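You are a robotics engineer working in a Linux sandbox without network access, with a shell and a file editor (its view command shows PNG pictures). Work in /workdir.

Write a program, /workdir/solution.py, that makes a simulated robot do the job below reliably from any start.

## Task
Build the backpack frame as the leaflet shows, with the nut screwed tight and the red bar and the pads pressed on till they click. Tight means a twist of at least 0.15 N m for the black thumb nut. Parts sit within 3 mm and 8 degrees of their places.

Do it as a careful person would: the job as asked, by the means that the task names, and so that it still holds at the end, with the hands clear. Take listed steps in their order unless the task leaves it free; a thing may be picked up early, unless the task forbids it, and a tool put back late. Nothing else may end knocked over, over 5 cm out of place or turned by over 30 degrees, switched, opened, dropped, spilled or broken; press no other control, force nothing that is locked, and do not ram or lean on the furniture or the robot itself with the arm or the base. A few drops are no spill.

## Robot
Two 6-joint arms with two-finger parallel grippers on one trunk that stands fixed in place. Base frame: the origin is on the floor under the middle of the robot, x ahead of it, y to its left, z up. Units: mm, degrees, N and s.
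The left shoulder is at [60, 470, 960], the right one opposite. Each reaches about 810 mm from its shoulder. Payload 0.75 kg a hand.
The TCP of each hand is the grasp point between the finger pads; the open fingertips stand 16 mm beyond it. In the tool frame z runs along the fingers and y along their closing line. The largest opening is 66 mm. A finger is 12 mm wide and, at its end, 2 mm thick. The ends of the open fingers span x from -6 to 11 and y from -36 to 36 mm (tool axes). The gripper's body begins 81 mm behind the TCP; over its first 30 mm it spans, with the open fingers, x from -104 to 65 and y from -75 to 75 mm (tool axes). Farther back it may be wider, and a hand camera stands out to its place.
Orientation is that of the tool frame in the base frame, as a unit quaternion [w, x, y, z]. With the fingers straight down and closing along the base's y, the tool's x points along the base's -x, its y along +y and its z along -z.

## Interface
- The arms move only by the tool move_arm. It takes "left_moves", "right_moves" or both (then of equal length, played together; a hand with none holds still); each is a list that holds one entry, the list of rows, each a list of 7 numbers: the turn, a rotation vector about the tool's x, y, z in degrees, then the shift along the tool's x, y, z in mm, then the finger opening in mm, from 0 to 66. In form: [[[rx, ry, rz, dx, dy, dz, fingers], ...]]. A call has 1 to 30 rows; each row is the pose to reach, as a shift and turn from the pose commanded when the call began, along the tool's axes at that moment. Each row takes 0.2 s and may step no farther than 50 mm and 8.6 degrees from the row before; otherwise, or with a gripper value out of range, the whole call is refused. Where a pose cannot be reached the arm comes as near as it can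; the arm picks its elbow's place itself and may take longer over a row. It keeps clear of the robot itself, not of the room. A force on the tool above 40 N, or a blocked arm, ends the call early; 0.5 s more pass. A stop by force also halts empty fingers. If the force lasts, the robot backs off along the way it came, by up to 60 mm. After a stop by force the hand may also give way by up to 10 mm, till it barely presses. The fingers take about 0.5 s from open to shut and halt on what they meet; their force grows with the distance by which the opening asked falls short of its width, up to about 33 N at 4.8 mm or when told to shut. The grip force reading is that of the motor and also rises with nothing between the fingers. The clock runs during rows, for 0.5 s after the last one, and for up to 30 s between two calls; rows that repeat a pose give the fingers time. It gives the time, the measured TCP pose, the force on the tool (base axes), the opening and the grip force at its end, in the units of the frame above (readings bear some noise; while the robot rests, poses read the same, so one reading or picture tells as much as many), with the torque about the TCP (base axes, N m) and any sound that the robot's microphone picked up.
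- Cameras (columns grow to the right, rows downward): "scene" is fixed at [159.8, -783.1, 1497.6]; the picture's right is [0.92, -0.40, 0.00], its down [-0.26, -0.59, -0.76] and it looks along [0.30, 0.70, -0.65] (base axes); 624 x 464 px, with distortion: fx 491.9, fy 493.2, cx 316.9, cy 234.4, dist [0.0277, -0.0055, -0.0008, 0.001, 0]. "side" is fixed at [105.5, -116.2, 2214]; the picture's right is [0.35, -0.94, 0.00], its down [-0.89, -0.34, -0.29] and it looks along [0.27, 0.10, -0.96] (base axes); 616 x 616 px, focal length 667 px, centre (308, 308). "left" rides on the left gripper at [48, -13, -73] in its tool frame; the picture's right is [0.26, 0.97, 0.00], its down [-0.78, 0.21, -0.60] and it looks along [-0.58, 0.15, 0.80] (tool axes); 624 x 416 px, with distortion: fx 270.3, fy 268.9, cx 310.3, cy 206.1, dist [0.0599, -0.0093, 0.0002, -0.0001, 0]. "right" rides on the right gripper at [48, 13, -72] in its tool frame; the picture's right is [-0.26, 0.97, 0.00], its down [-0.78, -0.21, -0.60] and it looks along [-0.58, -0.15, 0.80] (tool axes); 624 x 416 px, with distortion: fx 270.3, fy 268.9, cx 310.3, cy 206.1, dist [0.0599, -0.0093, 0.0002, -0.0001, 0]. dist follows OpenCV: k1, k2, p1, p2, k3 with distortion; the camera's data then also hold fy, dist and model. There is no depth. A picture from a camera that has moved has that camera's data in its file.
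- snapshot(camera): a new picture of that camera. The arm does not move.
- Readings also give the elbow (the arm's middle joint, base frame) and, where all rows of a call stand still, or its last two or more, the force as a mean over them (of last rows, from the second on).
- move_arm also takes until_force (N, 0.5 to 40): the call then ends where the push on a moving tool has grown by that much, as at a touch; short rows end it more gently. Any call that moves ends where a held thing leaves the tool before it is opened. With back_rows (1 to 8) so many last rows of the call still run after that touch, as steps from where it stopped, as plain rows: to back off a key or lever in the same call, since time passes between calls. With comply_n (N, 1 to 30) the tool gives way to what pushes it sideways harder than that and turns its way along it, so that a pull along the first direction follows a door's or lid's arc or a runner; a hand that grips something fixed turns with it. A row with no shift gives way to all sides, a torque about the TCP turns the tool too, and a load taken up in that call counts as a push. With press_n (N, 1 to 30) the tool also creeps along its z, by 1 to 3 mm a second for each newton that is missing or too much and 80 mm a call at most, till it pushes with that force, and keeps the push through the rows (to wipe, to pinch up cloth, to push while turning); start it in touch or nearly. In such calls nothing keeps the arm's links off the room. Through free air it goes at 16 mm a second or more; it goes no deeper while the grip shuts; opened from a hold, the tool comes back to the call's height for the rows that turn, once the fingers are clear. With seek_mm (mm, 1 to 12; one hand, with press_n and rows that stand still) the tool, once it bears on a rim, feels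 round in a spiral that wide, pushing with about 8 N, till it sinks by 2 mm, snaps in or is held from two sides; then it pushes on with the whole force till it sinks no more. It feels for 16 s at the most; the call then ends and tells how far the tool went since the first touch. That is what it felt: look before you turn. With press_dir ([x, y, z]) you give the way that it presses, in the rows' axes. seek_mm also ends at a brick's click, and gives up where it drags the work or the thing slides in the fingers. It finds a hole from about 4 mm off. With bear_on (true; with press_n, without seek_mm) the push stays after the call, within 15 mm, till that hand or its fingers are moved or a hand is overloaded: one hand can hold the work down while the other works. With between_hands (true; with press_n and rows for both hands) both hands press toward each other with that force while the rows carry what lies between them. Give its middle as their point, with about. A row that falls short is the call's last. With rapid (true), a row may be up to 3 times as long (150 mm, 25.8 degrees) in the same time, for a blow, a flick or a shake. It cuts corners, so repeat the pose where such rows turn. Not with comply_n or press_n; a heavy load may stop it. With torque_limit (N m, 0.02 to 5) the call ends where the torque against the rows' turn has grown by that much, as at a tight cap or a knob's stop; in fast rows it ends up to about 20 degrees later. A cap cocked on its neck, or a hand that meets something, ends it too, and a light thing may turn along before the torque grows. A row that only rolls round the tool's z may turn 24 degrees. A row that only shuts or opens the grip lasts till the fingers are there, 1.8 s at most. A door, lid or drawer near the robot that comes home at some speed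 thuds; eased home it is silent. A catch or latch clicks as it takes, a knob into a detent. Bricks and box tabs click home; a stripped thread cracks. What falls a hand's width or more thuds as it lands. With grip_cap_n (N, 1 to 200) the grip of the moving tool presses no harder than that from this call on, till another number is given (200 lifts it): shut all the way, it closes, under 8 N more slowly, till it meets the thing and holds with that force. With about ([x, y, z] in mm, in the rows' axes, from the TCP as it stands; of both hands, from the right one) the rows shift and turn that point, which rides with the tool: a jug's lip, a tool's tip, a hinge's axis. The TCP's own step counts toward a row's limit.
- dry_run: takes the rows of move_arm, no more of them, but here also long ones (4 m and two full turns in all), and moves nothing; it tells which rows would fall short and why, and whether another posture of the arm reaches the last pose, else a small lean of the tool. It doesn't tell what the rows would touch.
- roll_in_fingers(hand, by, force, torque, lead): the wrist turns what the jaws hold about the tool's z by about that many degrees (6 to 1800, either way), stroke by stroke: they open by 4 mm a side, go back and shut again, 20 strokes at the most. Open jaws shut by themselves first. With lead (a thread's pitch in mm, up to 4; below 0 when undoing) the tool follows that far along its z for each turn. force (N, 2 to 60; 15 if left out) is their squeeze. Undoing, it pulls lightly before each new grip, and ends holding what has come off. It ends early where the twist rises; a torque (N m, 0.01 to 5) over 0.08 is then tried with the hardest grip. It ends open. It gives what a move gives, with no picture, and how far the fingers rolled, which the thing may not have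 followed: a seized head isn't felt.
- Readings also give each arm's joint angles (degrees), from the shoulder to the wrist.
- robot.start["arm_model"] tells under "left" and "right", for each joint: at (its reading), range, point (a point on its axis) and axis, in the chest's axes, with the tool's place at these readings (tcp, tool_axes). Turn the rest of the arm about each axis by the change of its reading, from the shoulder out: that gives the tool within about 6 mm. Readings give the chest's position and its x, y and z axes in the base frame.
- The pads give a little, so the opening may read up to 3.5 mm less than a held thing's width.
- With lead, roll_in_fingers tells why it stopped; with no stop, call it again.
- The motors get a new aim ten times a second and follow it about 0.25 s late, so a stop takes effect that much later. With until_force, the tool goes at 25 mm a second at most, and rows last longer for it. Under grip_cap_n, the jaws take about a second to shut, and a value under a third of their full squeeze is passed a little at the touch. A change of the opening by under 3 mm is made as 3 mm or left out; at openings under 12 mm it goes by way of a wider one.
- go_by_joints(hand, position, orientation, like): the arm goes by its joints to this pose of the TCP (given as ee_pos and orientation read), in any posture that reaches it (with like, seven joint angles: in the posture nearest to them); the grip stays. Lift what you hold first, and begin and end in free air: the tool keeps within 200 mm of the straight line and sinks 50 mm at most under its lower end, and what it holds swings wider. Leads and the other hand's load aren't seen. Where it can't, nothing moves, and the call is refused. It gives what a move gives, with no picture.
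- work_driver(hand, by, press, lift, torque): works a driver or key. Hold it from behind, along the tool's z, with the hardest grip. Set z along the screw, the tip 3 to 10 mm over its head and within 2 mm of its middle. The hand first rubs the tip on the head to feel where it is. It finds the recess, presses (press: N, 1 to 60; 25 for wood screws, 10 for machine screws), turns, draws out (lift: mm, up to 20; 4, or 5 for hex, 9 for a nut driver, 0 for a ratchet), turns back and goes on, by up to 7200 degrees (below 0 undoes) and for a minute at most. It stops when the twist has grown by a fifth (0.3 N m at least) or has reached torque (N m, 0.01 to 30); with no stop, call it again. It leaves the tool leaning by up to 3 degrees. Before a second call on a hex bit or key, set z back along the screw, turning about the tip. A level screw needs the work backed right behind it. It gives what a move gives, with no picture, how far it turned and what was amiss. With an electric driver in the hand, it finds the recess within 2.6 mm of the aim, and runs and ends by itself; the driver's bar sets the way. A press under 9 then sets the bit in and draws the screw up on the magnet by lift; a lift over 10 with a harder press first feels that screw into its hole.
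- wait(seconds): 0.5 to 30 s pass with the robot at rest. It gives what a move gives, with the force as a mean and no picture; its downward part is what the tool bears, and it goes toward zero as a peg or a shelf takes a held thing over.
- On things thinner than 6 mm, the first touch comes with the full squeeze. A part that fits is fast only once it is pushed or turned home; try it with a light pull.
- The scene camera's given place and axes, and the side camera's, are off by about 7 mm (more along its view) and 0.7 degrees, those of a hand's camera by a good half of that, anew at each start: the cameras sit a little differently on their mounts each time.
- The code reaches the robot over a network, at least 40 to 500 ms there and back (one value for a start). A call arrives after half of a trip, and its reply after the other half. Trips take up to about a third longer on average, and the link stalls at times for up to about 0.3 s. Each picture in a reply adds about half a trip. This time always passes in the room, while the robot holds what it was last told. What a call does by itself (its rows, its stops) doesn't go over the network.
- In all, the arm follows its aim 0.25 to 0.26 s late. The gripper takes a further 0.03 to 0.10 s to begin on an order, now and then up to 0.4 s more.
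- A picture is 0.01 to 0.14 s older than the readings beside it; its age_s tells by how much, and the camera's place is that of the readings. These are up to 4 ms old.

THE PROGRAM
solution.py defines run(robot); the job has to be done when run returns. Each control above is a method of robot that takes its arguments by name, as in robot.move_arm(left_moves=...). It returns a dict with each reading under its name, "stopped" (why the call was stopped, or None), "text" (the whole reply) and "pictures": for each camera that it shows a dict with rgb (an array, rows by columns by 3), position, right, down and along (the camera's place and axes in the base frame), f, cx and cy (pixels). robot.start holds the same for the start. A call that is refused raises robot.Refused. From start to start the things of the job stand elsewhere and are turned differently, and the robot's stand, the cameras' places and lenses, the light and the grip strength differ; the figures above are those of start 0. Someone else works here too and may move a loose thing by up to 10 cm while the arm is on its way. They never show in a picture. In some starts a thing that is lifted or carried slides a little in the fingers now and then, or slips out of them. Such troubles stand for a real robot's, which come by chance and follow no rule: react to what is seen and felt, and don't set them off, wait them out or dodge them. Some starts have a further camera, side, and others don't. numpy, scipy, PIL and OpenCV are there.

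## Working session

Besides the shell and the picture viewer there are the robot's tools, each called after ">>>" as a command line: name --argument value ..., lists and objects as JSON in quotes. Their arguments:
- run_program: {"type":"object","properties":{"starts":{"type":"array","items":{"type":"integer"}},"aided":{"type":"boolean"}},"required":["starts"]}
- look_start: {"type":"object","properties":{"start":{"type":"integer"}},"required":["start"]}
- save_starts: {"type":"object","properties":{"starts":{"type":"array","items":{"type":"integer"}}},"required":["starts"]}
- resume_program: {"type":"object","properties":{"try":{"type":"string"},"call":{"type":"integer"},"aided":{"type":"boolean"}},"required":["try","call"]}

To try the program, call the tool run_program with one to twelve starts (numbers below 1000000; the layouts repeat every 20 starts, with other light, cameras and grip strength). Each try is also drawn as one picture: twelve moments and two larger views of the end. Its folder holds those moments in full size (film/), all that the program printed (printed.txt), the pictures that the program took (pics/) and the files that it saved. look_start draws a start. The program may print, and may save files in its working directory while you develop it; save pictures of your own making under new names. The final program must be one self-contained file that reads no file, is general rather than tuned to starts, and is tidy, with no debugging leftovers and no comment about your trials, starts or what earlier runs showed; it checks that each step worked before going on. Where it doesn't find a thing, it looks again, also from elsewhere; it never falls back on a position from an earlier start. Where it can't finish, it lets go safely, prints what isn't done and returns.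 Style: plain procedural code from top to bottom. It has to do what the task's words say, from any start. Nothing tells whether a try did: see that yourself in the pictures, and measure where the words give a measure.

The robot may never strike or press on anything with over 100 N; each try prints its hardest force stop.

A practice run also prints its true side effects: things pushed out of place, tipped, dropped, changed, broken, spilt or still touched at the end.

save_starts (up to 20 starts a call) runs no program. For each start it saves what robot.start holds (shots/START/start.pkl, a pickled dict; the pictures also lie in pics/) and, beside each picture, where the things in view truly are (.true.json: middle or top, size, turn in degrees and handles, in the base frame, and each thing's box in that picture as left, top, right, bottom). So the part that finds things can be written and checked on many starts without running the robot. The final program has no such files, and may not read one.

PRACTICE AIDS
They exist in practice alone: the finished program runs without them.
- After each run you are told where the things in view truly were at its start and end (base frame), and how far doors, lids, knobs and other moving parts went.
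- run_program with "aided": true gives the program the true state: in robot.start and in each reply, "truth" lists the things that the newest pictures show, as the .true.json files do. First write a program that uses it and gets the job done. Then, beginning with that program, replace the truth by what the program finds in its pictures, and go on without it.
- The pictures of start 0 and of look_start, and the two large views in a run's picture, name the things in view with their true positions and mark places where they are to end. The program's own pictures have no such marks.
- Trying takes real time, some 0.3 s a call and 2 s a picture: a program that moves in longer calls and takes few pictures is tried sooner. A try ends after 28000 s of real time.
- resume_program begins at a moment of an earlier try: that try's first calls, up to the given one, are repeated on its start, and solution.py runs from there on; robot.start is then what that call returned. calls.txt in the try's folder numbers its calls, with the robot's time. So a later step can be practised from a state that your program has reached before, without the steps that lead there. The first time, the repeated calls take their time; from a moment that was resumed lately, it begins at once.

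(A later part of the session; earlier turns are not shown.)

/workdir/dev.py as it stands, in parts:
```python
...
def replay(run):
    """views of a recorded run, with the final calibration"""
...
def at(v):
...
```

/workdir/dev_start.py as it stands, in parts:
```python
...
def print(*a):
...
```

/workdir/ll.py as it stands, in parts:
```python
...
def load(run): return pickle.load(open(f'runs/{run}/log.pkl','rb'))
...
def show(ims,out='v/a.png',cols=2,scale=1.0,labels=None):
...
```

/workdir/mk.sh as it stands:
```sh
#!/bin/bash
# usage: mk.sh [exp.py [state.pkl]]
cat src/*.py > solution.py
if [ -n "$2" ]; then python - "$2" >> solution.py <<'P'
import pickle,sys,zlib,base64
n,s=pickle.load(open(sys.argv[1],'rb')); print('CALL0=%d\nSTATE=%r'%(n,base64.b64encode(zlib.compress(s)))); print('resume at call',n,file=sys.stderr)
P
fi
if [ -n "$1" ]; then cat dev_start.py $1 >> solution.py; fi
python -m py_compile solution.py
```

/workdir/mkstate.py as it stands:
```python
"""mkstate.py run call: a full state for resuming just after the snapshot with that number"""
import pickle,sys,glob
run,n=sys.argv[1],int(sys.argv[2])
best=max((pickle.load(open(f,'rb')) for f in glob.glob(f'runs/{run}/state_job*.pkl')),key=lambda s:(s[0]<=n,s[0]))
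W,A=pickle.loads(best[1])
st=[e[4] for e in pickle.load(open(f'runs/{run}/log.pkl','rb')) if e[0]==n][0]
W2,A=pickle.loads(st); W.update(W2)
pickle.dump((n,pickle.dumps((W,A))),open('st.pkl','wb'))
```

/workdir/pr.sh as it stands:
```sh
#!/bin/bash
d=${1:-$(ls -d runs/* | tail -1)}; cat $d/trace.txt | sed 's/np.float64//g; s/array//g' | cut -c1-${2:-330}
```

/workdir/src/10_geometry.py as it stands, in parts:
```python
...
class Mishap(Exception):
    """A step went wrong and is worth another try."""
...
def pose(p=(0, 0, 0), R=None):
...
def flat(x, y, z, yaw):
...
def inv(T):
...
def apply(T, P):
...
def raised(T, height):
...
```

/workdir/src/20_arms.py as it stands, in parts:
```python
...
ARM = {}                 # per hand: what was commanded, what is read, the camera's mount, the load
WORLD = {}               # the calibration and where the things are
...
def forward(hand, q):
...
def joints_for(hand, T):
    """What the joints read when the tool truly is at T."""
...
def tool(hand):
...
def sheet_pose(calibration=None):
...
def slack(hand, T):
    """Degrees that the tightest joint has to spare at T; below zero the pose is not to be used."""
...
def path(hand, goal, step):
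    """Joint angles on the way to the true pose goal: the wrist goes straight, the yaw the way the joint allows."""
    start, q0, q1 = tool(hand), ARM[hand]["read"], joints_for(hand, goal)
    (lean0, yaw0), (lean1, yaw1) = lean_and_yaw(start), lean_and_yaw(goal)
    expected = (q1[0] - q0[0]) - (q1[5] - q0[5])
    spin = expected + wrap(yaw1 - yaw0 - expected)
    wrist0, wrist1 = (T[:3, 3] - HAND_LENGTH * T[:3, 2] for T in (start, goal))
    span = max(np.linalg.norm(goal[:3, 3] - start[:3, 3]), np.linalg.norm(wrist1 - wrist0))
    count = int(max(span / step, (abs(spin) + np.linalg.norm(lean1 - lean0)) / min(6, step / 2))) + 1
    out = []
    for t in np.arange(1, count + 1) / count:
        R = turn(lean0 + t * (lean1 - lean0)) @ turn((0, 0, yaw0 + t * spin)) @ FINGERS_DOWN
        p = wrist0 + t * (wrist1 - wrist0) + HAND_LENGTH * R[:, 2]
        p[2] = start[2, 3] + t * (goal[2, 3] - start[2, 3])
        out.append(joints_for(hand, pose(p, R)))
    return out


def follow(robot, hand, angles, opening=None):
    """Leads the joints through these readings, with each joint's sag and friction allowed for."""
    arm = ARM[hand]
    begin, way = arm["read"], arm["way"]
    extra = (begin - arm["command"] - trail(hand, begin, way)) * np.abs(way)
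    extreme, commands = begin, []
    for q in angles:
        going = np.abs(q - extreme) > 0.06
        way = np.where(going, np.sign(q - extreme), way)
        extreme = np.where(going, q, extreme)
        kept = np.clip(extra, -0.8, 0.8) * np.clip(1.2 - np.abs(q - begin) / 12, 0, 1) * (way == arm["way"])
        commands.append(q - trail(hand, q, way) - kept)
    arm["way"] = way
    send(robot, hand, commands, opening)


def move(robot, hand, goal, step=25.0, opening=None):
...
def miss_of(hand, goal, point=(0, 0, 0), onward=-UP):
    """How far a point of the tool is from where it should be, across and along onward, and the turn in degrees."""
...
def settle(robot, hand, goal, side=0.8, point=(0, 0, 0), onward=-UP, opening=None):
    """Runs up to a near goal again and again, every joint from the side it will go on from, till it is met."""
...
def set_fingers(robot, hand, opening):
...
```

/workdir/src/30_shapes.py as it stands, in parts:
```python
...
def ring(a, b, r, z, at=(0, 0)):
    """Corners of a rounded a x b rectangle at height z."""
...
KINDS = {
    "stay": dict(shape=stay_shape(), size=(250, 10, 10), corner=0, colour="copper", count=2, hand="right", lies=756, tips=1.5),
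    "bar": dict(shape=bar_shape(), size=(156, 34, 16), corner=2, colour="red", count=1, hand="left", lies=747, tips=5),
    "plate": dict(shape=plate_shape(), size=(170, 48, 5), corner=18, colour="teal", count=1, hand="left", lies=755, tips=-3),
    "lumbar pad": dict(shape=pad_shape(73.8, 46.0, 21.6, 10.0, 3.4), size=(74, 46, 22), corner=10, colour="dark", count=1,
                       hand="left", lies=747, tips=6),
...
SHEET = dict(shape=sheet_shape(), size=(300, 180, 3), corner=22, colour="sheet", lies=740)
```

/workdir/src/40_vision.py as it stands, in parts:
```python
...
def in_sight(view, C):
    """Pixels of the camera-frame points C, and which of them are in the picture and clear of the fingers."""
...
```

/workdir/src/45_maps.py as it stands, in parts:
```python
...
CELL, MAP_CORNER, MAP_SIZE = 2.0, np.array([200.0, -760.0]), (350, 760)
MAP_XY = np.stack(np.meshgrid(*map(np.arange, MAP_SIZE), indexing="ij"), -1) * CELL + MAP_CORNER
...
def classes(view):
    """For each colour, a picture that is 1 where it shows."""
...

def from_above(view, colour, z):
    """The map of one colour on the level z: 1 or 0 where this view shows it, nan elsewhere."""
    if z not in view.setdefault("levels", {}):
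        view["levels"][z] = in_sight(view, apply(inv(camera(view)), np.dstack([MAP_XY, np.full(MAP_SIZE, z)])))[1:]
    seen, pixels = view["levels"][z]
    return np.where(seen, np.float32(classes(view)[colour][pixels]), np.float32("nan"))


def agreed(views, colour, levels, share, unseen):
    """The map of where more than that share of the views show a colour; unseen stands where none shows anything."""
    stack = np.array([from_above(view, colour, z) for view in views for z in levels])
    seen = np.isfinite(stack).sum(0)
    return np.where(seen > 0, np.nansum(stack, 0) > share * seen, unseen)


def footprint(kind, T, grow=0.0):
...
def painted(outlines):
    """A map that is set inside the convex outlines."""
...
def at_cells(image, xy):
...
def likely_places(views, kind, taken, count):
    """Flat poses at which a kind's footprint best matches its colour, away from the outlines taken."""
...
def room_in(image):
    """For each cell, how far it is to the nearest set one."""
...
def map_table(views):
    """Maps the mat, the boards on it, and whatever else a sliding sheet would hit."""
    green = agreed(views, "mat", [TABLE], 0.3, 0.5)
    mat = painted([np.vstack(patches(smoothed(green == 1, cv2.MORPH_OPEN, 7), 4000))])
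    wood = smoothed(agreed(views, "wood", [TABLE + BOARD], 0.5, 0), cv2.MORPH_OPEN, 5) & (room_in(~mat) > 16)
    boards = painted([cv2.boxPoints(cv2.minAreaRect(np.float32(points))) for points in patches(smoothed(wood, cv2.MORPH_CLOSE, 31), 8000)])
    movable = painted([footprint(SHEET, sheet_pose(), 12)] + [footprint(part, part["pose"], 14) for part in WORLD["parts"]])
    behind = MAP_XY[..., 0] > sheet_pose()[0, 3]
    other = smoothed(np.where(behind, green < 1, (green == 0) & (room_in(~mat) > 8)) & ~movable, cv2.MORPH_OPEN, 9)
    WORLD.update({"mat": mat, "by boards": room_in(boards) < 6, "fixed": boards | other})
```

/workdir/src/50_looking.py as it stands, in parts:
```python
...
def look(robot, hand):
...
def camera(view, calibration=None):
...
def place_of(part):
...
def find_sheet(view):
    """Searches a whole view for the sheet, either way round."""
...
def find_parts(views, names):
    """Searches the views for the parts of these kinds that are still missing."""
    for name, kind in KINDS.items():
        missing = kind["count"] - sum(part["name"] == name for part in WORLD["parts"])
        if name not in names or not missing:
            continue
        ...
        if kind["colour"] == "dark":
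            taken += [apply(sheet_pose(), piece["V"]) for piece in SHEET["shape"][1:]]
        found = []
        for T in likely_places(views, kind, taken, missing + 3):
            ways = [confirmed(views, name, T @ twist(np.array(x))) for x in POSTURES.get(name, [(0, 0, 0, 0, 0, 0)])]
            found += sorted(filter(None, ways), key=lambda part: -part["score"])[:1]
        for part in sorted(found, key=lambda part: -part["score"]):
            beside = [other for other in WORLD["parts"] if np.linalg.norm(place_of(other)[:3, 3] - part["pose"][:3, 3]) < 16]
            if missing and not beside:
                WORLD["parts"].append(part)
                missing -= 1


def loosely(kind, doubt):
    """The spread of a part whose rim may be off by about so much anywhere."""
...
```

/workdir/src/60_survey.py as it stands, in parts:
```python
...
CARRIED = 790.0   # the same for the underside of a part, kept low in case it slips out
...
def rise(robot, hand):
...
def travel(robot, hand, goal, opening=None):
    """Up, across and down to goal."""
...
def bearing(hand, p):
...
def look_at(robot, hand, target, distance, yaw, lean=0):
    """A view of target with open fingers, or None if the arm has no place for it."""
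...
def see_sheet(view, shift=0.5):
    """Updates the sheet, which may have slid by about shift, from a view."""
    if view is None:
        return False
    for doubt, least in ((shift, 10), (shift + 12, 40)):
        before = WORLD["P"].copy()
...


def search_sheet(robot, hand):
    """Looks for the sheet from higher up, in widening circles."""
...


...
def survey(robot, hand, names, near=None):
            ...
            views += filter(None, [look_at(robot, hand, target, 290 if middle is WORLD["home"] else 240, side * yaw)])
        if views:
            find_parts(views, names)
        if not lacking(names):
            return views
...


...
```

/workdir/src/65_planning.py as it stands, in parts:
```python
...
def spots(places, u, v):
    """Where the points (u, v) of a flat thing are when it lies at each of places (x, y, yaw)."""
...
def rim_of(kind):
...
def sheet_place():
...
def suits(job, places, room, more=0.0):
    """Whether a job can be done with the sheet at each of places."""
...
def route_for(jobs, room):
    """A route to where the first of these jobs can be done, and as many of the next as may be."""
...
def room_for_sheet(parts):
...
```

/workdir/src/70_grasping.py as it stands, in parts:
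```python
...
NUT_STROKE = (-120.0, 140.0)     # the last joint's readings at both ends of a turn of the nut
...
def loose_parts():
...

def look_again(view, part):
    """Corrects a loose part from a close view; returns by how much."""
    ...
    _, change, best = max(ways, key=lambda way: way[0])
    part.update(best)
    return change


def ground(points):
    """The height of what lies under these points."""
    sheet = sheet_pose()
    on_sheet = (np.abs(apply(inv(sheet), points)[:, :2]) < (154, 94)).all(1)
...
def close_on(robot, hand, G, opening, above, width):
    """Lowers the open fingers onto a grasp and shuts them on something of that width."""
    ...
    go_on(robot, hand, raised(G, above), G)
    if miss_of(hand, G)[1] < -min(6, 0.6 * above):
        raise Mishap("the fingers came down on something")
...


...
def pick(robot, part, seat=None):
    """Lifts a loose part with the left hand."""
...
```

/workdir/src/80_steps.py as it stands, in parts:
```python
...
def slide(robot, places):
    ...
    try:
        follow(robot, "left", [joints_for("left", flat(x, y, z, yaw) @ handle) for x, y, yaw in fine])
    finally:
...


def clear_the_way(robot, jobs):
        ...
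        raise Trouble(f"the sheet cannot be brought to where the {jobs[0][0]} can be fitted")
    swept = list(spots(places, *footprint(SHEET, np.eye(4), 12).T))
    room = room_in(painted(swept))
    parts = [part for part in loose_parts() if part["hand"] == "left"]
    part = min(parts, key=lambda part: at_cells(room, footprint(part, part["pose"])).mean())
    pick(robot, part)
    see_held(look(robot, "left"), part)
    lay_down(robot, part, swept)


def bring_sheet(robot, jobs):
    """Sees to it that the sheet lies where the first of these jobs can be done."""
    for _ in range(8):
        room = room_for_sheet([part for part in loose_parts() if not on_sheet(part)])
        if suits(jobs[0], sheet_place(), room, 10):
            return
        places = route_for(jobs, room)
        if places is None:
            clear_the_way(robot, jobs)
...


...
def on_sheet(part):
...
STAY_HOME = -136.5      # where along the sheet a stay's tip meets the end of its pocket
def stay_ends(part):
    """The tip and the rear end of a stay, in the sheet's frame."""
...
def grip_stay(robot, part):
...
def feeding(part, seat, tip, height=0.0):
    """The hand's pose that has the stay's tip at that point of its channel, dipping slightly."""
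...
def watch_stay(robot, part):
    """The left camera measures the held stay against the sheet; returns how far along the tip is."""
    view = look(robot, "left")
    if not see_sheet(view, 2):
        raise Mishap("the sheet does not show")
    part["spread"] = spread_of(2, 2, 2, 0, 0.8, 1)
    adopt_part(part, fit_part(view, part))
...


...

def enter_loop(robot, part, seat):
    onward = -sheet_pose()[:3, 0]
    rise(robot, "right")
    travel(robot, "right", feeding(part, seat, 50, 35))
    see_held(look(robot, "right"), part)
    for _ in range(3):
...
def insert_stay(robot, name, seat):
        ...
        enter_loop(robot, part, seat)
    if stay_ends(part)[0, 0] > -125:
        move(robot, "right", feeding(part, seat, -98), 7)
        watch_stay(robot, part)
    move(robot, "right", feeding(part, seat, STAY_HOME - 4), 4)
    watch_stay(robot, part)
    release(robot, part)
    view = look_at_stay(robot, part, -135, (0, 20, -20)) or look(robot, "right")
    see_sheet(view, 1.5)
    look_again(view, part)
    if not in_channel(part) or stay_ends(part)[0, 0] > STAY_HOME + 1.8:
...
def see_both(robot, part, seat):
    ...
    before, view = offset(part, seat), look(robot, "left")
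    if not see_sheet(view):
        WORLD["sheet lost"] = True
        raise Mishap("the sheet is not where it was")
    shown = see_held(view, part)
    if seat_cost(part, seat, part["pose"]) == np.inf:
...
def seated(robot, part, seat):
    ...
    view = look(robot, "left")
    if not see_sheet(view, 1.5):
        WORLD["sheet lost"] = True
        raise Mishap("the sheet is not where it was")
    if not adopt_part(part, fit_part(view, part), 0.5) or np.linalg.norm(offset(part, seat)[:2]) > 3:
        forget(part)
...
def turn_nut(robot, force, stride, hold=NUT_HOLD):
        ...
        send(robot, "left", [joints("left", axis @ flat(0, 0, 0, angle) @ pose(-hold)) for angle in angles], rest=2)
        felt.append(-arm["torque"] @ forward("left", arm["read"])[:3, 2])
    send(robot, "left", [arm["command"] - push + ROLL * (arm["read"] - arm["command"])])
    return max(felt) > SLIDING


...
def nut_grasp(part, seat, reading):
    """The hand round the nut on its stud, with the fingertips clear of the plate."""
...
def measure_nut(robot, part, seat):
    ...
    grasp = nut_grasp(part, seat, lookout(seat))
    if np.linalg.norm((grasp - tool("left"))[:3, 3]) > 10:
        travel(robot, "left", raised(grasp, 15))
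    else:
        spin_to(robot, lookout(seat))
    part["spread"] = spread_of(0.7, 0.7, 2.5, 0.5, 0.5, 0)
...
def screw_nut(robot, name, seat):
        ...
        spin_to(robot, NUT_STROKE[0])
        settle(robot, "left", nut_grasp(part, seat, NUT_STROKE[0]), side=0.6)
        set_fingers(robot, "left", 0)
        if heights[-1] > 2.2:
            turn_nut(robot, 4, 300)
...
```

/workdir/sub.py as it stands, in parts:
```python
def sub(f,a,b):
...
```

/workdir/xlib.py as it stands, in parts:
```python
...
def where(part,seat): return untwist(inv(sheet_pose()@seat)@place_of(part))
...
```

```bash
cd /workdir && ./pr.sh runs/026_start28 200
```

```text
      . 320 move_arm w 44.4 gf 0.0 tcp [-81.2  -2.3  34.9] q5 111 F [ 3.0 -2.0  0.8] tq [0.07, 0.1, 0.01]
      . 321 move_arm w 44.4 gf 0.1 tcp [-81.2  -2.4  34.7] q5 111 F [ 1.6 -0.7  0.7] tq [0.06, 0.07, 0.01]
   322 sheet True 199 0.98 [-0.9  0.1  0.1 -0.0  0.0 -0.2] -> [ 449.3   87.4  743.6 -147.1] [444, 97, 755]/-146/0
   322 seated 41 0.81 [-0.1 -0.1 -0.6 -0.0  0.0 -0.0] [-0.4 -0.5  1.8 -0.1 -0.0 -0.0] | [512, 143, 769]/-134/0
      . 323 move_arm w 44.4 gf 0.0 tcp [-80.3  -3.9  34.1] q5 -120 F [ 4.2 -2.5 -0.8] tq [0.05, 0.14, 0.02]
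      . 324 move_arm w 44.4 gf 0.0 tcp [-81.8   0.1  48.9] q5 -114 F [-0.9 -0.2 -4.3] tq [-0.05, -0.16, 0.02]
      . 325 move_arm w 44.4 gf 0.1 tcp [-82.9  -0.0  39.0] q5 -114 F [ 0.3 -0.9  2.5] tq [0.05, 0.17, -0.01]
      . 326 move_arm w 44.4 gf 0.1 tcp [-83.9  -3.4  38.7] q5 -113 F [-4.1  1.6  2.0] tq [-0.01, 0.01, 0.0]
      . 327 move_arm w 44.4 gf 0.1 tcp [-83.3  -2.0  41.0] q5 -114 F [-0.3  1.0  2.0] tq [0.05, 0.19, -0.04]
      . 328 move_arm w 23.5 gf 32.7 tcp [-83.4  -1.6  40.7] q5 -114 F [-8.9  6.6  2.6] tq [-0.17, -0.34, -0.01]
      . 329 move_arm w 23.5 gf 33.5 tcp [-83.5  -1.9  40.7] q5 -114 F [ 3.3 -2.3 14.5] tq [-0.01, 0.29, 0.08]
      . 330 move_arm w 23.5 gf 32.7 tcp [-84.0  -1.5  40.4] q5 -94 F [ 1.4 -1.5 11.9] tq [0.09, 0.2, 0.09]
      . 331 move_arm w 23.5 gf 32.7 tcp [-84.2  -0.6  40.6] q5 -74 F [-3.5  3.8 12.3] tq [-0.17, -0.17, 0.08]
      . 332 move_arm w 23.5 gf 32.9 tcp [-84.2  -0.0  40.5] q5 -54 F [ 2.8 -2.4 13.3] tq [0.07, 0.14, 0.05]
      . 333 move_arm w 23.5 gf 32.9 tcp [-84.0   0.3  40.6] q5 -34 F [-7.2  4.3 12.5] tq [-0.28, -0.23, 0.01]
      . 334 move_arm w 23.5 gf 32.6 tcp [-83.6   0.7  40.4] q5 -14 F [ 5.0 -4.0 14.4] tq [0.07, 0.22, 0.07]
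      . 335 move_arm w 23.5 gf 33.0 tcp [-83.2   1.3  40.2] q5 6 F [-6.6  4.0 11.8] tq [-0.26, -0.13, 0.06]
      . 336 move_arm w 23.5 gf 32.9 tcp [-82.7   1.3  40.1] q5 26 F [ 0.4 -0.3 13.7] tq [-0.01, 0.07, 0.07]
      . 337 move_arm w 23.5 gf 32.9 tcp [-82.0   1.3  39.9] q5 46 F [ 6.7 -5.2 15.4] tq [0.11, 0.19, 0.05]
      . 338 move_arm w 23.5 gf 32.8 tcp [-81.5   1.1  39.8] q5 65 F [-0.2  0.2 14.7] tq [-0.2, -0.09, 0.07]
      . 339 move_arm w 23.5 gf 32.8 tcp [-81.0   0.5  39.9] q5 86 F [ 7.7 -5.7 13.5] tq [0.12, 0.17, 0.04]
      . 340 move_arm w 23.5 gf 32.4 tcp [-80.8  -0.1  39.8] q5 106 F [ 7.9 -5.4 13.8] tq [0.1, 0.2, 0.05]
      . 341 move_arm w 23.5 gf 33.0 tcp [-80.7  -0.6  39.4] q5 126 F [ 6.8 -5.4 13.1] tq [0.11, 0.15, 0.06]
      . 342 move_arm w 23.5 gf 33.2 tcp [-80.7  -1.0  39.4] q5 139 F [ 7.8 -5.9 13.8] tq [0.13, 0.19, 0.07]
      . 343 move_arm w 23.5 gf 32.8 tcp [-80.7  -0.8  39.3] q5 139 F [-2.6  0.5  5.2] tq [-0.08, -0.2, 0.03]
   343 turned False 0.07 0.04 0.05 0.06 0.07 q5 139 tcp [-80.7  -0.8  39.3]
      . 344 move_arm w 44.4 gf 0.1 tcp [-80.6  -1.2  39.1] q5 139 F [ 0.3 -0.9  1.6] tq [-0.02, -0.05, 0.0]
      . 345 move_arm w 44.4 gf 0.1 tcp [-80.2  -3.7  36.6] q5 111 F [-11.4   8.8   1.3] tq [-0.03, -0.18, -0.07]
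   346 sheet True 194 0.98 [-0.3  0.2 -0.0 -0.0 -0.0 -0.1] -> [ 449.8   87.3  743.6 -147.2] [444, 97, 755]/-146/0
   346 seated 39 0.79 [ 0.0  0.1 -1.4  0.0  0.0  0.0] [-0.3 -0.5  0.4 -0.1  0.0 -0.0] | [513, 143, 768]/-26/0
      . 347 move_arm w 44.4 gf 0.0 tcp [-79.7  -4.2  35.5] q5 -120 F [-9.1  6.9  0.7] tq [-0.02, -0.1, -0.06]
      . 348 move_arm w 44.4 gf 0.1 tcp [-83.3  -0.2  49.6] q5 -114 F [ 5.8 -5.1 -3.9] tq [0.11, 0.06, 0.01]
      . 349 move_arm w 44.4 gf 0.1 tcp [-83.1   0.2  39.8] q5 -114 F [ 2.5 -2.1  1.2] tq [0.11, 0.15, 0.0]
      . 350 move_arm w 44.4 gf 0.0 tcp [-83.6  -1.3  40.3] q5 -113 F [ 2.1 -0.9  2.4] tq [0.06, 0.17, 0.01]
      . 351 move_arm w 23.5 gf 33.1 tcp [-83.6  -1.7  39.4] q5 -113 F [-3.1  2.3  4.0] tq [0.01, -0.03, -0.05]
      . 352 move_arm w 23.5 gf 32.8 tcp [-83.7  -1.9  39.4] q5 -113 F [-3.1  1.9 12.1] tq [-0.19, -0.06, -0.04]
      . 353 move_arm w 23.5 gf 33.8 tcp [-84.0  -1.6  39.4] q5 -94 F [-1.5  0.7 11.5] tq [-0.08, 0.13, 0.09]
      . 354 move_arm w 23.5 gf 32.9 tcp [-84.3  -0.7  39.4] q5 -74 F [-6.3  4.5 14.1] tq [-0.25, -0.09, 0.01]
      . 355 move_arm w 23.5 gf 32.8 tcp [-84.3  -0.1  39.3] q5 -54 F [-6.1  5.2 13.1] tq [-0.35, -0.21, 0.07]
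      . 356 move_arm w 23.5 gf 32.6 tcp [-84.3   0.4  39.3] q5 -34 F [-6.5  5.0 13.1] tq [-0.26, -0.19, 0.03]
      . 357 move_arm w 23.5 gf 33.0 tcp [-83.9   0.7  39.1] q5 -14 F [ 2.5 -2.8 15.4] tq [0.07, 0.19, 0.07]
      . 358 move_arm w 23.5 gf 32.9 tcp [-83.1   1.0  39.2] q5 6 F [ 3.7 -3.0 14.9] tq [0.05, 0.2, 0.09]
      . 359 move_arm w 23.5 gf 32.8 tcp [-82.5   1.3  39.2] q5 26 F [-6.2  3.3 13.7] tq [-0.28, -0.11, 0.09]
      . 360 move_arm w 23.5 gf 33.4 tcp [-82.2   1.1  38.7] q5 44 F [-6.9  5.1 12.7] tq [-0.17, -0.17, 0.31]
      . 361 move_arm w 23.5 gf 33.0 tcp [-82.1   1.2  38.7] q5 44 F [-9.8  6.9  3.1] tq [-0.12, -0.39, 0.01]
   361 turned True 0.03 0.07 0.09 0.09 0.31 q5 44 tcp [-82.1   1.2  38.7]
      . 362 move_arm w 44.4 gf 0.1 tcp [-81.8   0.4  37.0] q5 44 F [-7.2  5.3  0.5] tq [-0.08, -0.11, -0.05]
      . 363 move_arm w 44.6 gf 0.1 tcp [-85.4  -1.7  33.8] q5 110 F [ 4.9 -2.7  0.2] tq [0.08, 0.02, 0.06]
   364 sheet True 221 0.95 [ 0.0 -0.2  0.0 -0.1 -0.0 -0.1] -> [ 449.8   87.4  743.6 -147.2] [445, 98, 755]/-146/0
   364 seated 38 0.79 [-0.1 -0.0 -0.2 -0.0  0.0 -0.0] [-0.4 -0.5  0.2 -0.1  0.0 -0.0] | [513, 143, 768]/180/0
      . 365 move_arm w 44.6 gf 0.0 tcp [-80.3   0.1  33.7] q5 -120 F [-1.5  0.8  1.4] tq [-0.06, -0.12, -0.09]
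      . 366 move_arm w 44.4 gf 0.1 tcp [-82.5  -4.2  45.2] q5 -114 F [ 13.4 -10.4  -3.3] tq [0.03, 0.06, 0.04]
      . 367 move_arm w 44.6 gf 0.2 tcp [-82.6  -0.9  38.7] q5 -113 F [-1.1  0.5  2.9] tq [0.04, 0.17, 0.05]
      . 368 move_arm w 44.9 gf 1.7 tcp [-82.3   0.3  45.7] q5 -113 F [ 3.6 -3.9 10.2] tq [0.11, 0.42, 0.02]
      . 369 move_arm w 44.4 gf 0.2 tcp [-83.3  -4.0  38.1] q5 -113 F [-3.7  2.8  2.7] tq [0.09, 0.14, 0.02]
      . 370 move_arm w 44.6 gf 0.2 tcp [-83.1  -0.9  38.6] q5 -113 F [-1.0  0.0  2.9] tq [0.02, 0.19, 0.0]
      . 371 move_arm w 45.1 gf 1.3 tcp [-83.3   0.4  45.7] q5 -113 F [ 3.1 -3.5 10.8] tq [0.09, 0.46, -0.01]
      . 372 move_arm w 44.4 gf 0.2 tcp [-84.4  -2.6  37.6] q5 -114 F [-0.8  0.1  2.5] tq [0.08, 0.17, 0.02]
      . 373 move_arm w 45.1 gf 1.2 tcp [-84.2   0.3  45.5] q5 -113 F [ 4.4 -4.1 12.9] tq [0.02, 0.57, 0.0]
      . 374 move_arm w 44.4 gf 0.1 tcp [-83.2  -1.7  37.1] q5 -114 F [ 2.8 -1.8  2.3] tq [0.05, 0.17, 0.04]
      . 375 move_arm w 23.3 gf 33.1 tcp [-82.8  -1.6  36.6] q5 -114 F [-3.1  2.1  3.8] tq [-0.04, -0.08, -0.07]
      . 376 move_arm w 23.3 gf 33.1 tcp [-83.0  -1.8  36.6] q5 -114 F [ 3.8 -3.1 13.1] tq [-0.01, 0.25, -0.02]
      . 377 move_arm w 23.5 gf 33.3 tcp [-83.0  -1.8  36.3] q5 -106 F [ 2.9 -3.3 13.7] tq [0.02, 0.07, 0.41]
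      . 378 move_arm w 23.5 gf 33.3 tcp [-83.0  -1.6  36.2] q5 -106 F [-7.7  5.3  2.4] tq [-0.29, -0.17, -0.04]
   378 turned True 0.00 0.04 -0.07 -0.02 0.41 q5 -106 tcp [-83.0  -1.6  36.2]
      . 379 move_arm w 44.4 gf 0.1 tcp [-83.7  -2.6  34.4] q5 -107 F [ 4.5 -3.3  1.0] tq [0.13, 0.1, -0.02]
      . 380 move_arm w 44.4 gf 0.0 tcp [-85.3  -0.3  84.9] q5 -107 F [10.4 -8.5 -3.0] tq [0.11, 0.1, 0.02]
```

```bash
cd /workdir && python mkstate.py 025_start28 319 && cat > exp.py <<'E'
VERBOSE='left'
def main(R):
    look(R,'left'); R.snapshot(camera='scene')
    print(R.truth)
E
./mk.sh exp.py st.pkl; head -5 runs/026_start28/calls.txt; tail -3 runs/026_start28/calls.txt
```

```text
1 2.1 s go_by_joints
2 3.8 s move_arm
3 4.9 s go_by_joints
4 7.0 s move_arm
5 7.4 s snapshot
378 892.2 s move_arm
379 893.7 s move_arm
380 895.8 s move_armresume at call 319
```

>>> resume_program --try "026_start28" --call 368 --aided true

```text
start 28: the program ran to its end; ended at 874 s after 2 calls; force stops 0; side effects: frame nut is still touched; picture: runs/027_start28/film.png
truly, at the start (base frame, mm): frame stay middle [557.0, -279.0, 761.0], turned 78.0 degrees; frame stay middle [545.0, -338.0, 761.0], turned 78.0 degrees; teal hip plate middle [630.0, 400.0, 758.0], turned -90.0 degrees; red top bar middle [635.0, 315.0, 756.0], turned -90.0 degrees; black thumb nut middle [518.0, 293.0, 754.0], turned 90.0 degrees; shoulder pad middle [498.0, 403.0, 757.0], turned -90.0 degrees; shoulder pad middle [411.0, 471.0, 753.0], turned 101.0 degrees; lumbar pad middle [427.0, 272.0, 759.0], turned 96.0 degrees; pad board middle [570.0, 355.0, 748.0], turned -90.0 degrees; backpack frame sheet middle [570.0, 80.0, 755.0], turned -90.0 degrees; stay board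 middle [551.0, -310.0, 750.0], turned -102.0 degrees
truly, at the end (base frame, mm): frame stay middle [486.0, 53.0, 749.0], turned -149.0 degrees; frame stay middle [593.0, 116.0, 749.0], turned -149.0 degrees; teal hip plate middle [503.0, 145.0, 759.0], turned -60.0 degrees; red top bar middle [606.0, -30.0, 752.0], turned -59.0 degrees; black thumb nut middle [503.0, 146.0, 768.0], turned -94.0 degrees; shoulder pad middle [498.0, 403.0, 757.0], turned -90.0 degrees; shoulder pad middle [411.0, 471.0, 753.0], turned 101.0 degrees; lumbar pad middle [427.0, 272.0, 759.0], turned 96.0 degrees; backpack frame sheet middle [544.0, 75.0, 755.0], turned -60.0 degrees; pad board middle [570.0, 355.0, 748.0], turned -90.0 degrees; stay board middle [551.0, -310.0, 750.0], turned -102.0 degrees; leaflet middle [790.0, 22.0, 873.0], turned -91.0 degrees; teal cord lock barrel middle [710.0, -645.0, 764.0], turned -90.0 degrees
```

```bash
cd /workdir && cat > t.py <<'E'
import pickle,ll
L=pickle.load(open('runs/027_start28/log.pkl','rb'))
ims=[list(e[3]['pictures'].values())[0]['rgb'] for e in L]
import glob,cv2
f=sorted(glob.glob('runs/026_start28/pics/*left.png')); print(f[-3:])
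ll.show(ims+[cv2.imread(f[-1])[...,::-1]])
E
python t.py
```

```text
['runs/026_start28/pics/371_left.png', 'runs/026_start28/pics/396_left.png', 'runs/026_start28/pics/415_left.png']
```

View /workdir/v/a.png

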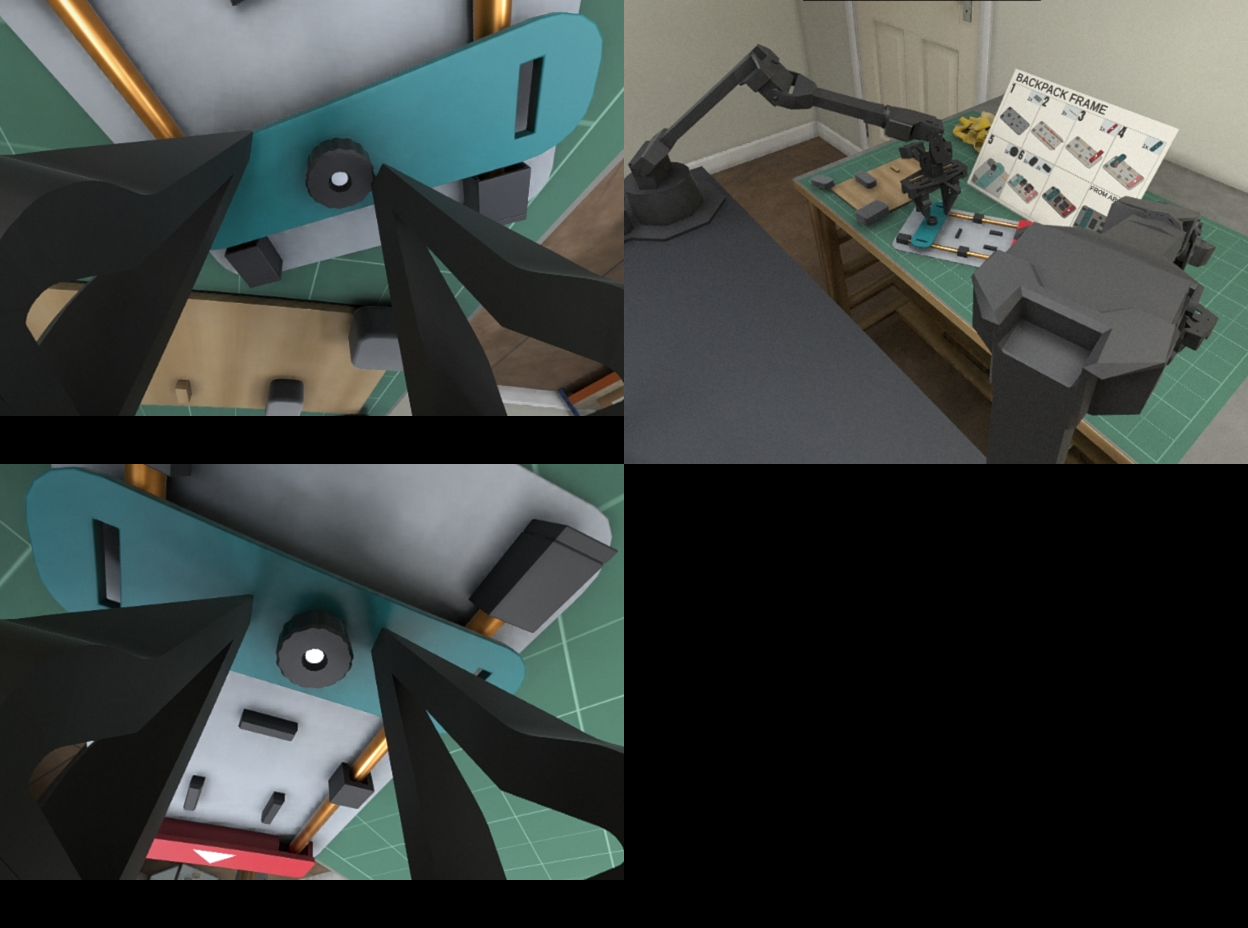

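```bash
cd /workdir && cat > t.py <<'E'
exec(open('dev.py').read())
ims=[];L=[]
for run in ['025_start23','025_start28','025_start29','025_start20','025_start25','025_start35','025_start39','024_start13','024_start4','024_start7','024_start17','024_start6']:
    try: n,s=pickle.load(open(f'runs/{run}/state_job0.pkl','rb'))
    except Exception as e: print(e); continue
    W,A=pickle.loads(s); WORLD.update(W); ARM.update(A); [p.update(KINDS[p['name']]) for p in WORLD['parts']]
    im=np.zeros(MAP_SIZE+(3,),np.uint8); im[WORLD['mat']]=(0,90,0); im[WORLD['fixed']]=(150,150,150); im[WORLD['by boards']]=(160,120,40)
    im[painted([footprint(SHEET,sheet_pose())])]=(200,200,255)
    im[painted([footprint(p,p['pose']) for p in WORLD['parts']])]=(255,0,0)
    t={'025_start28':(790,22,-91),'025_start29':(757,-33,-91)}.get(run)
    if t:
        m=painted([footprint(dict(size=(420,193,0),corner=0),flat(t[0],t[1],0,t[2]))]); im[m&(room_in(~m)<3)]=(0,0,255)
    ims.append(im[::-1,::-1][:,80:700].copy()); L.append(run)
ll.show(ims,cols=3,scale=0.7,labels=L)
E
python t.py
```

```text
(no output)
```

View /workdir/v/a.png

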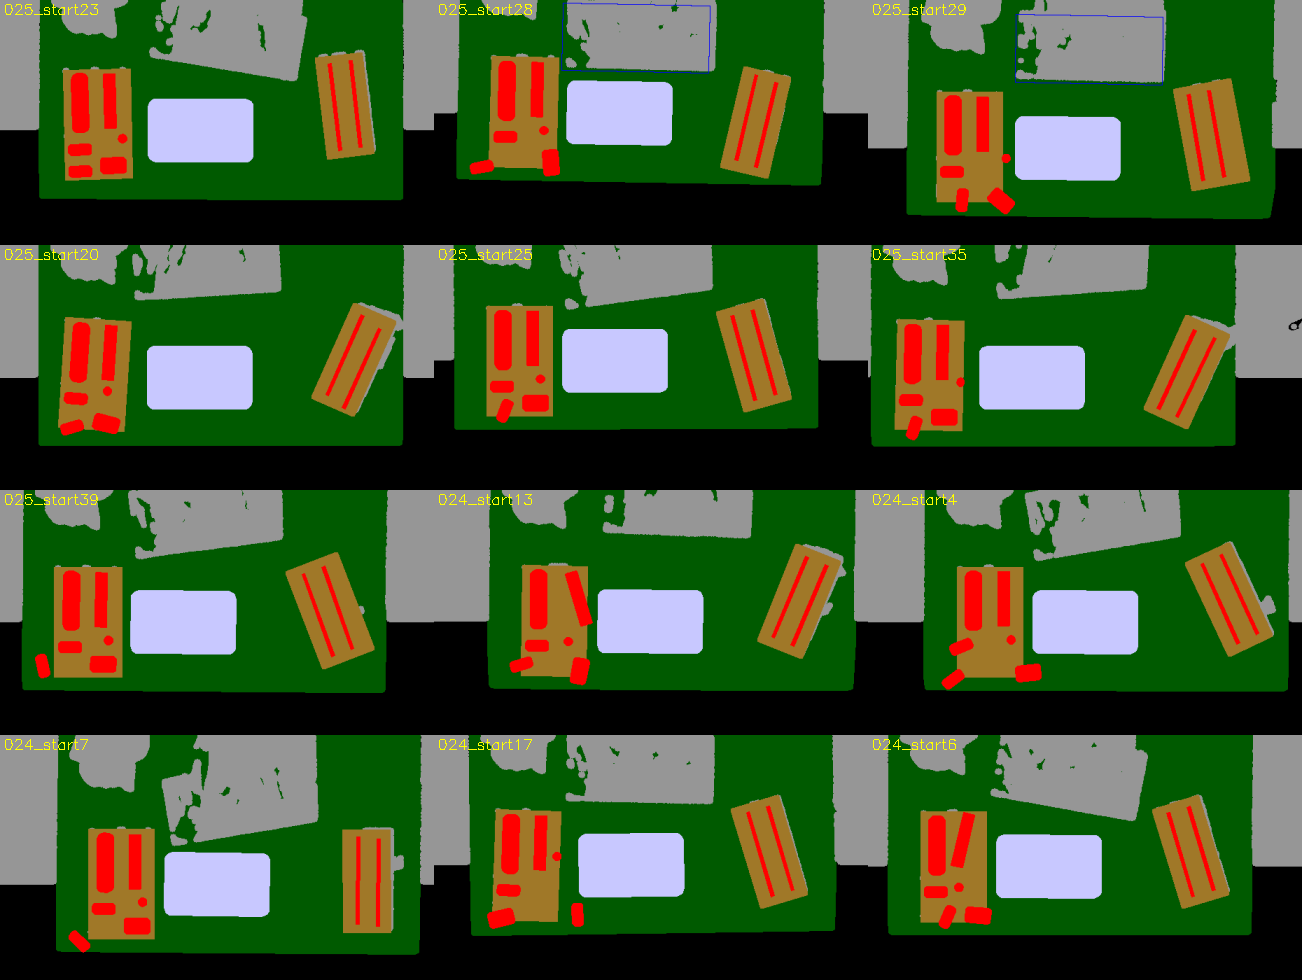

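```bash
cd /workdir && cat sub.py && cp -r src src_025 && cat > t.py <<'E'
from sub import sub
# memory
sub('45_maps.py','''def from_above(view, colour, z):
    """The map of one colour on the level z: 1 or 0 where this view shows it, nan elsewhere."""
    if z not in view.setdefault("levels", {}):
        view["levels"][z] = in_sight(view, apply(inv(camera(view)), np.dstack([MAP_XY, np.full(MAP_SIZE, z)])))[1:]
    seen, pixels = view["levels"][z]
    return np.where(seen, np.float32(classes(view)[colour][pixels]), np.float32("nan"))


def agreed(views, colour, levels, share, unseen):
    """The map of where more than that share of the views show a colour; unseen stands where none shows anything."""
    stack = np.array([from_above(view, colour, z) for view in views for z in levels])
    seen = np.isfinite(stack).sum(0)
    return np.where(seen > 0, np.nansum(stack, 0) > share * seen, unseen)
''','''def from_above(view, colour, z):
    """The maps of where a view shows the level z, and of where it shows that colour there."""
    T = np.float32(inv(camera(view)) @ pose((0, 0, z)))
    _, seen, pixels = in_sight(view, np.float32(MAP_XY) @ T[:3, :2].T + T[:3, 3])
    return np.uint8([seen, seen & classes(view)[colour][pixels]])


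def agreed(views, colour, levels, share, unseen):
    """The map of where more than that share of the views show a colour; unseen stands where none shows anything."""
    seen, shown = sum(from_above(view, colour, z) for view in views for z in levels)
    return np.where(seen > 0, shown > share * seen, unseen)
''')
sub('45_maps.py','''    WORLD.update({"mat": mat, "by boards": room_in(boards) < 6, "fixed": boards | other})''',
'''    WORLD.update({"mat": mat, "by boards": room_in(boards) < 6, "fixed": boards | other,
                  "room aloft": room_in(other & mat & (room_in(boards) > 25))})''')
# poses along a path
sub('20_arms.py','"""Joint angles on the way to the true pose goal:','"""Poses on the way to the true pose goal:')
sub('20_arms.py','out.append(joints_for(hand, pose(p, R)))','out.append(pose(p, R))')
sub('20_arms.py','''def follow(robot, hand, angles, opening=None):
    """Leads the joints through these readings, with''','''def follow(robot, hand, poses, opening=None):
    """Leads the tool through these true poses, with''')
sub('20_arms.py','    for q in angles:\n','    for q in (joints_for(hand, T) for T in poses):\n')
sub('80_steps.py','[joints_for("left", flat(x, y, z, yaw) @ handle) for x, y, yaw in fine]','[flat(x, y, z, yaw) @ handle for x, y, yaw in fine]')
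E
python t.py; cat > t.py <<'E'
exec(open('dev.py').read())
import resource
for run,ns in (('025_start29',(140,157)),('025_start28',(347,394,397)),('025_start23',(69,72))):
    V=replay(run)
    for v in V:
        if v['n'] in ns:
            at(v); t=time.time(); r=find_sheet(v); print(run,v['n'],r,WORLD['x'][48:],[(t['centre'],t['yaw']) for t in v['truth'] if 'sheet' in t['name']],time.time()-t)
E
python t.py
```

```text
def sub(f,a,b):
    f='/workdir/src/'+f if '/' not in f else f
    s=open(f).read(); assert s.count(a)==1,(f,s.count(a),a); open(f,'w').write(s.replace(a,b))
025_start29 140 True [ 499.54   55.26  743.29 -113.52] [([493.0, 58.0, 755.0], -113.0)] 1.1927094459533691
025_start29 157 True [ 499.78   55.17  743.30 -113.52] [([493.0, 58.0, 755.0], -113.0)] 1.2937908172607422
025_start28 347 False [ 449.40   87.40  743.60 -147.20] [([468.0, 107.0, 755.0], -145.0)] 0.7038083076477051
025_start28 394 False [ 473.58   96.90  743.56 -145.84] [([531.0, 103.0, 755.0], -124.0)] 0.7153756618499756
025_start28 397 True [ 535.47   92.07  743.57 -125.43] [([531.0, 103.0, 755.0], -124.0)] 1.099654197692871
025_start23 69 True [ 483.66   70.81  743.10 -100.29] [([478.0, 75.0, 755.0], -100.0)] 1.2675118446350098
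025_start23 72 True [ 484.92   70.78  743.00 -100.28] [([478.0, 75.0, 755.0], -100.0)] 1.0856401920318604
```

```bash
cd /workdir && cat > t.py <<'E'
from sub import sub
# --- sheet check
sub('60_survey.py','''def search_sheet(robot, hand):''','''def check_sheet(view, shift=0.5):
    """The same, for steps that cannot go on if the sheet has gone elsewhere."""
    if not see_sheet(view, shift):
        WORLD["sheet lost"] = not find_sheet(view)
        raise Mishap("the sheet is not where it was")


def search_sheet(robot, hand):''')
sub('60_survey.py','''    if view is None:
        return False
    for doubt''','''    for doubt''')
sub('80_steps.py','''    if not see_sheet(view, 2):
        raise Mishap("the sheet does not show")
''','''    check_sheet(view, 2)
''')
sub('80_steps.py','''    if not see_sheet(view):
        WORLD["sheet lost"] = True
        raise Mishap("the sheet is not where it was")
''','''    check_sheet(view)
''')
sub('80_steps.py','''    if not see_sheet(view, 1.5):
        WORLD["sheet lost"] = True
        raise Mishap("the sheet is not where it was")
''','''    check_sheet(view, 1.5)
''')
sub('80_steps.py','''    see_sheet(view, 1.5)
    look_again(view, part)''','''    check_sheet(view, 1.5)
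    look_again(view, part)''')
# --- close looks at doubtful places
sub('50_looking.py','''    """Searches the views for the parts of these kinds that are still missing."""
''','''    """Searches the views for the parts of these kinds that are still missing; returns places that deserve a closer look."""
    doubtful = []
''')
sub('50_looking.py','''        found = []
        for T in likely_places(views, kind, taken, missing + 3):
''','''        found, places = [], likely_places(views, kind, taken, missing + 3)
        for T in places:
''')
sub('50_looking.py','''            beside = [other for other in WORLD["parts"] if np.linalg.norm(place_of(other)[:3, 3] - part["pose"][:3, 3]) < 16]
            if missing and not beside:
                WORLD["parts"].append(part)
                missing -= 1
''','''            if missing and vacant(part["pose"]):
                WORLD["parts"].append(part)
                missing -= 1
        doubtful += [T[:3, 3] for T in places if vacant(T)][:missing]
    return doubtful


def vacant(T):
    return all(np.linalg.norm((place_of(part) - T)[:3, 3]) > 16 for part in WORLD["parts"])
''')
sub('60_survey.py','''        if views:
            find_parts(views, names)
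''','''        for target in find_parts(views, names):
            ahead = bearing(hand, target)
            find_parts(list(filter(None, [look_at(robot, hand, target, 190, ahead + yaw) for yaw in (-40, 40)])), names)
''')
sub('50_looking.py','if name not in names or not missing:','if name not in names or not missing or not views:')
# --- stay ends
sub('70_grasping.py','''def look_again(view, part):''','''def shift_to_ends(view, stay):
    """How far along itself a stay lies from its pose, going by where its colour ends."""
    points = np.stack(np.mgrid[-205:206, -2:3:2, 5:6], -1)[:, :, 0]
    _, seen, pixels = in_sight(view, apply(inv(camera(view)) @ stay["pose"], points))
    shown = classes(view)
    rod, bare = shown["copper"][pixels].any(1), (shown["ground"] | shown["sheet"])[pixels].all(1)
    shifts = np.arange(-80, 81)
    return shifts[np.argmax(np.convolve(seen.all(1) * np.where(rod, 1, -1.0 * bare), np.ones(251), "valid") - 0.2 * np.abs(shifts))]


def look_again(view, part):''')
sub('70_grasping.py','''    part.update(best)
    return change
''','''    part.update(best)
    shift = shift_to_ends(view, part) if part["name"] == "stay" else 0
    if abs(shift) > 6:
        part.update(pose=part["pose"] @ pose((shift, 0, 0)), spread=loosely(part, 3))
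        raise Mishap("the stay lies farther along than it seemed")
    return change
''')
# --- carrying the stay
sub('80_steps.py','''def enter_loop(robot, part, seat):
    onward = -sheet_pose()[:3, 0]
    rise(robot, "right")
    travel(robot, "right", feeding(part, seat, 50, 35))
''','''def carry_stay(robot, part, goal):
    """Carries a stay across; its tip curves toward the robot as far as it takes to pass what stands behind the work."""
    rise(robot, "right")
    rod, poses = apply(part["pose"], np.linspace((125, 0, 5), (0, 0, 5), 6)), path("right", goal, 10)
    first, last, t = apply(tool("right"), rod[0]), apply(goal, rod[0]), np.arange(1, len(poses) + 1) / len(poses)

    def curved(bend):
        tips = first + np.outer(t, last - first) - np.outer(bend * 6.75 * t * (1 - t) ** 2, (1, 0, 0))
        return [pose((tip - apply(T, rod[0])) * (1, 1, 0)) @ T for tip, T in zip(tips, poses)]

    def risk(way):
        return max(2 * max(45 - at_cells(WORLD["room aloft"], apply(T, rod)[:, :2]).min(), 0) - 8 * min(slack("right", T), 0) for T in way[1:] or way)

    follow(robot, "right", min((curved(bend) for bend in range(0, 4 * min(len(poses), 25), 20)), key=risk))


def enter_loop(robot, part, seat):
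    onward = -sheet_pose()[:3, 0]
    carry_stay(robot, part, feeding(part, seat, 50, CARRIED - sheet_pose()[2, 3]))
''')
sub('80_steps.py','''    if stay_ends(part)[0, 0] > -125:
        move(robot, "right", feeding(part, seat, -98), 7)
        watch_stay(robot, part)
    move(robot, "right", feeding(part, seat, STAY_HOME - 4), 4)
    watch_stay(robot, part)
''','''    for tip, step in ((-52, 7), (-98, 7), (STAY_HOME - 4, 4)):
        if stay_ends(part)[0, 0] > tip:
            move(robot, "right", feeding(part, seat, tip), step)
            watch_stay(robot, part)
''')
# --- sheet logic
sub('80_steps.py','''    swept = list(spots(places, *footprint(SHEET, np.eye(4), 12).T))
    room = room_in(painted(swept))
    parts = [part for part in loose_parts() if part["hand"] == "left"]
    part = min(parts, key=lambda part: at_cells(room, footprint(part, part["pose"])).mean())
    pick(robot, part)
''','''    swept = list(spots(places, *footprint(SHEET, np.eye(4), 12).T))
    if jobs[0][0] == "stay":
        swept.append(spots(places[-1], *ring(320, 60, 0, 0, (170, jobs[0][1][1, 3]))[:, :2].T))
    room = room_in(painted(swept))
    part = min(loose_parts(), key=lambda part: np.sort(at_cells(room, apply(part["pose"], np.pad(rim_of(part), ((0, 0), (0, 1))))[:, :2]))[:5].mean())
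    if part["name"] == "stay":
        grip_stay(robot, part)
        return
    pick(robot, part)
''')
sub('80_steps.py','''        room = room_for_sheet([part for part in loose_parts() if not on_sheet(part)])
        if suits(jobs[0], sheet_place(), room, 10):
            return
        places = route_for(jobs, room)
''','''        around = [part for part in loose_parts() if not on_sheet(part)]
        if suits(jobs[0], sheet_place(), room_for_sheet([part for part in around if part["name"] != "stay"]), 10):
            return
        places = route_for(jobs, room_for_sheet(around))
''')
# --- nut
sub('70_grasping.py','if miss_of(hand, G)[1] < -min(6, 0.6 * above):','if miss_of(hand, G)[1] < -np.clip(0.6 * above, 4, 6):')
sub('80_steps.py','''        settle(robot, "left", nut_grasp(part, seat, NUT_STROKE[0]), side=0.6)
        set_fingers(robot, "left", 0)
''','''        close_on(robot, "left", nut_grasp(part, seat, NUT_STROKE[0]), 44, 0, part["size"][1])
''')
sub('80_steps.py','''    if np.linalg.norm((grasp - tool("left"))[:3, 3]) > 10:
        travel(robot, "left", raised(grasp, 15))
    else:
''','''    if np.linalg.norm((grasp - tool("left"))[:2, 3]) > 7 or tool("left")[2, 3] > grasp[2, 3] + 15:
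        travel(robot, "left", raised(grasp, 15))
    else:
        move(robot, "left", raised(tool("left"), grasp[2, 3] + 6 - tool("left")[2, 3]), 5)
''')
sub('80_steps.py','''        felt.append(-arm["torque"] @ forward("left", arm["read"])[:3, 2])
''','''        felt.append(-arm["torque"] @ forward("left", arm["read"])[:3, 2])
        if arm["width"] < 20:
            raise Mishap("the fingers slid off the nut")
''')
E
python t.py; grep -n "see_sheet" src/*.py
```

```text
src/60_survey.py:65:def see_sheet(view, shift=0.5):
src/60_survey.py:78:    if not see_sheet(view, shift):
src/60_survey.py:89:        if view and (WORLD["x"][50] and see_sheet(view) or find_sheet(view)):
src/80_steps.py:9:    if not see_sheet(look(robot, "left"), 2) or np.linalg.norm(sheet_place() - places[0]) > 6:
src/80_steps.py:24:    if not see_sheet(look(robot, "left")):
```

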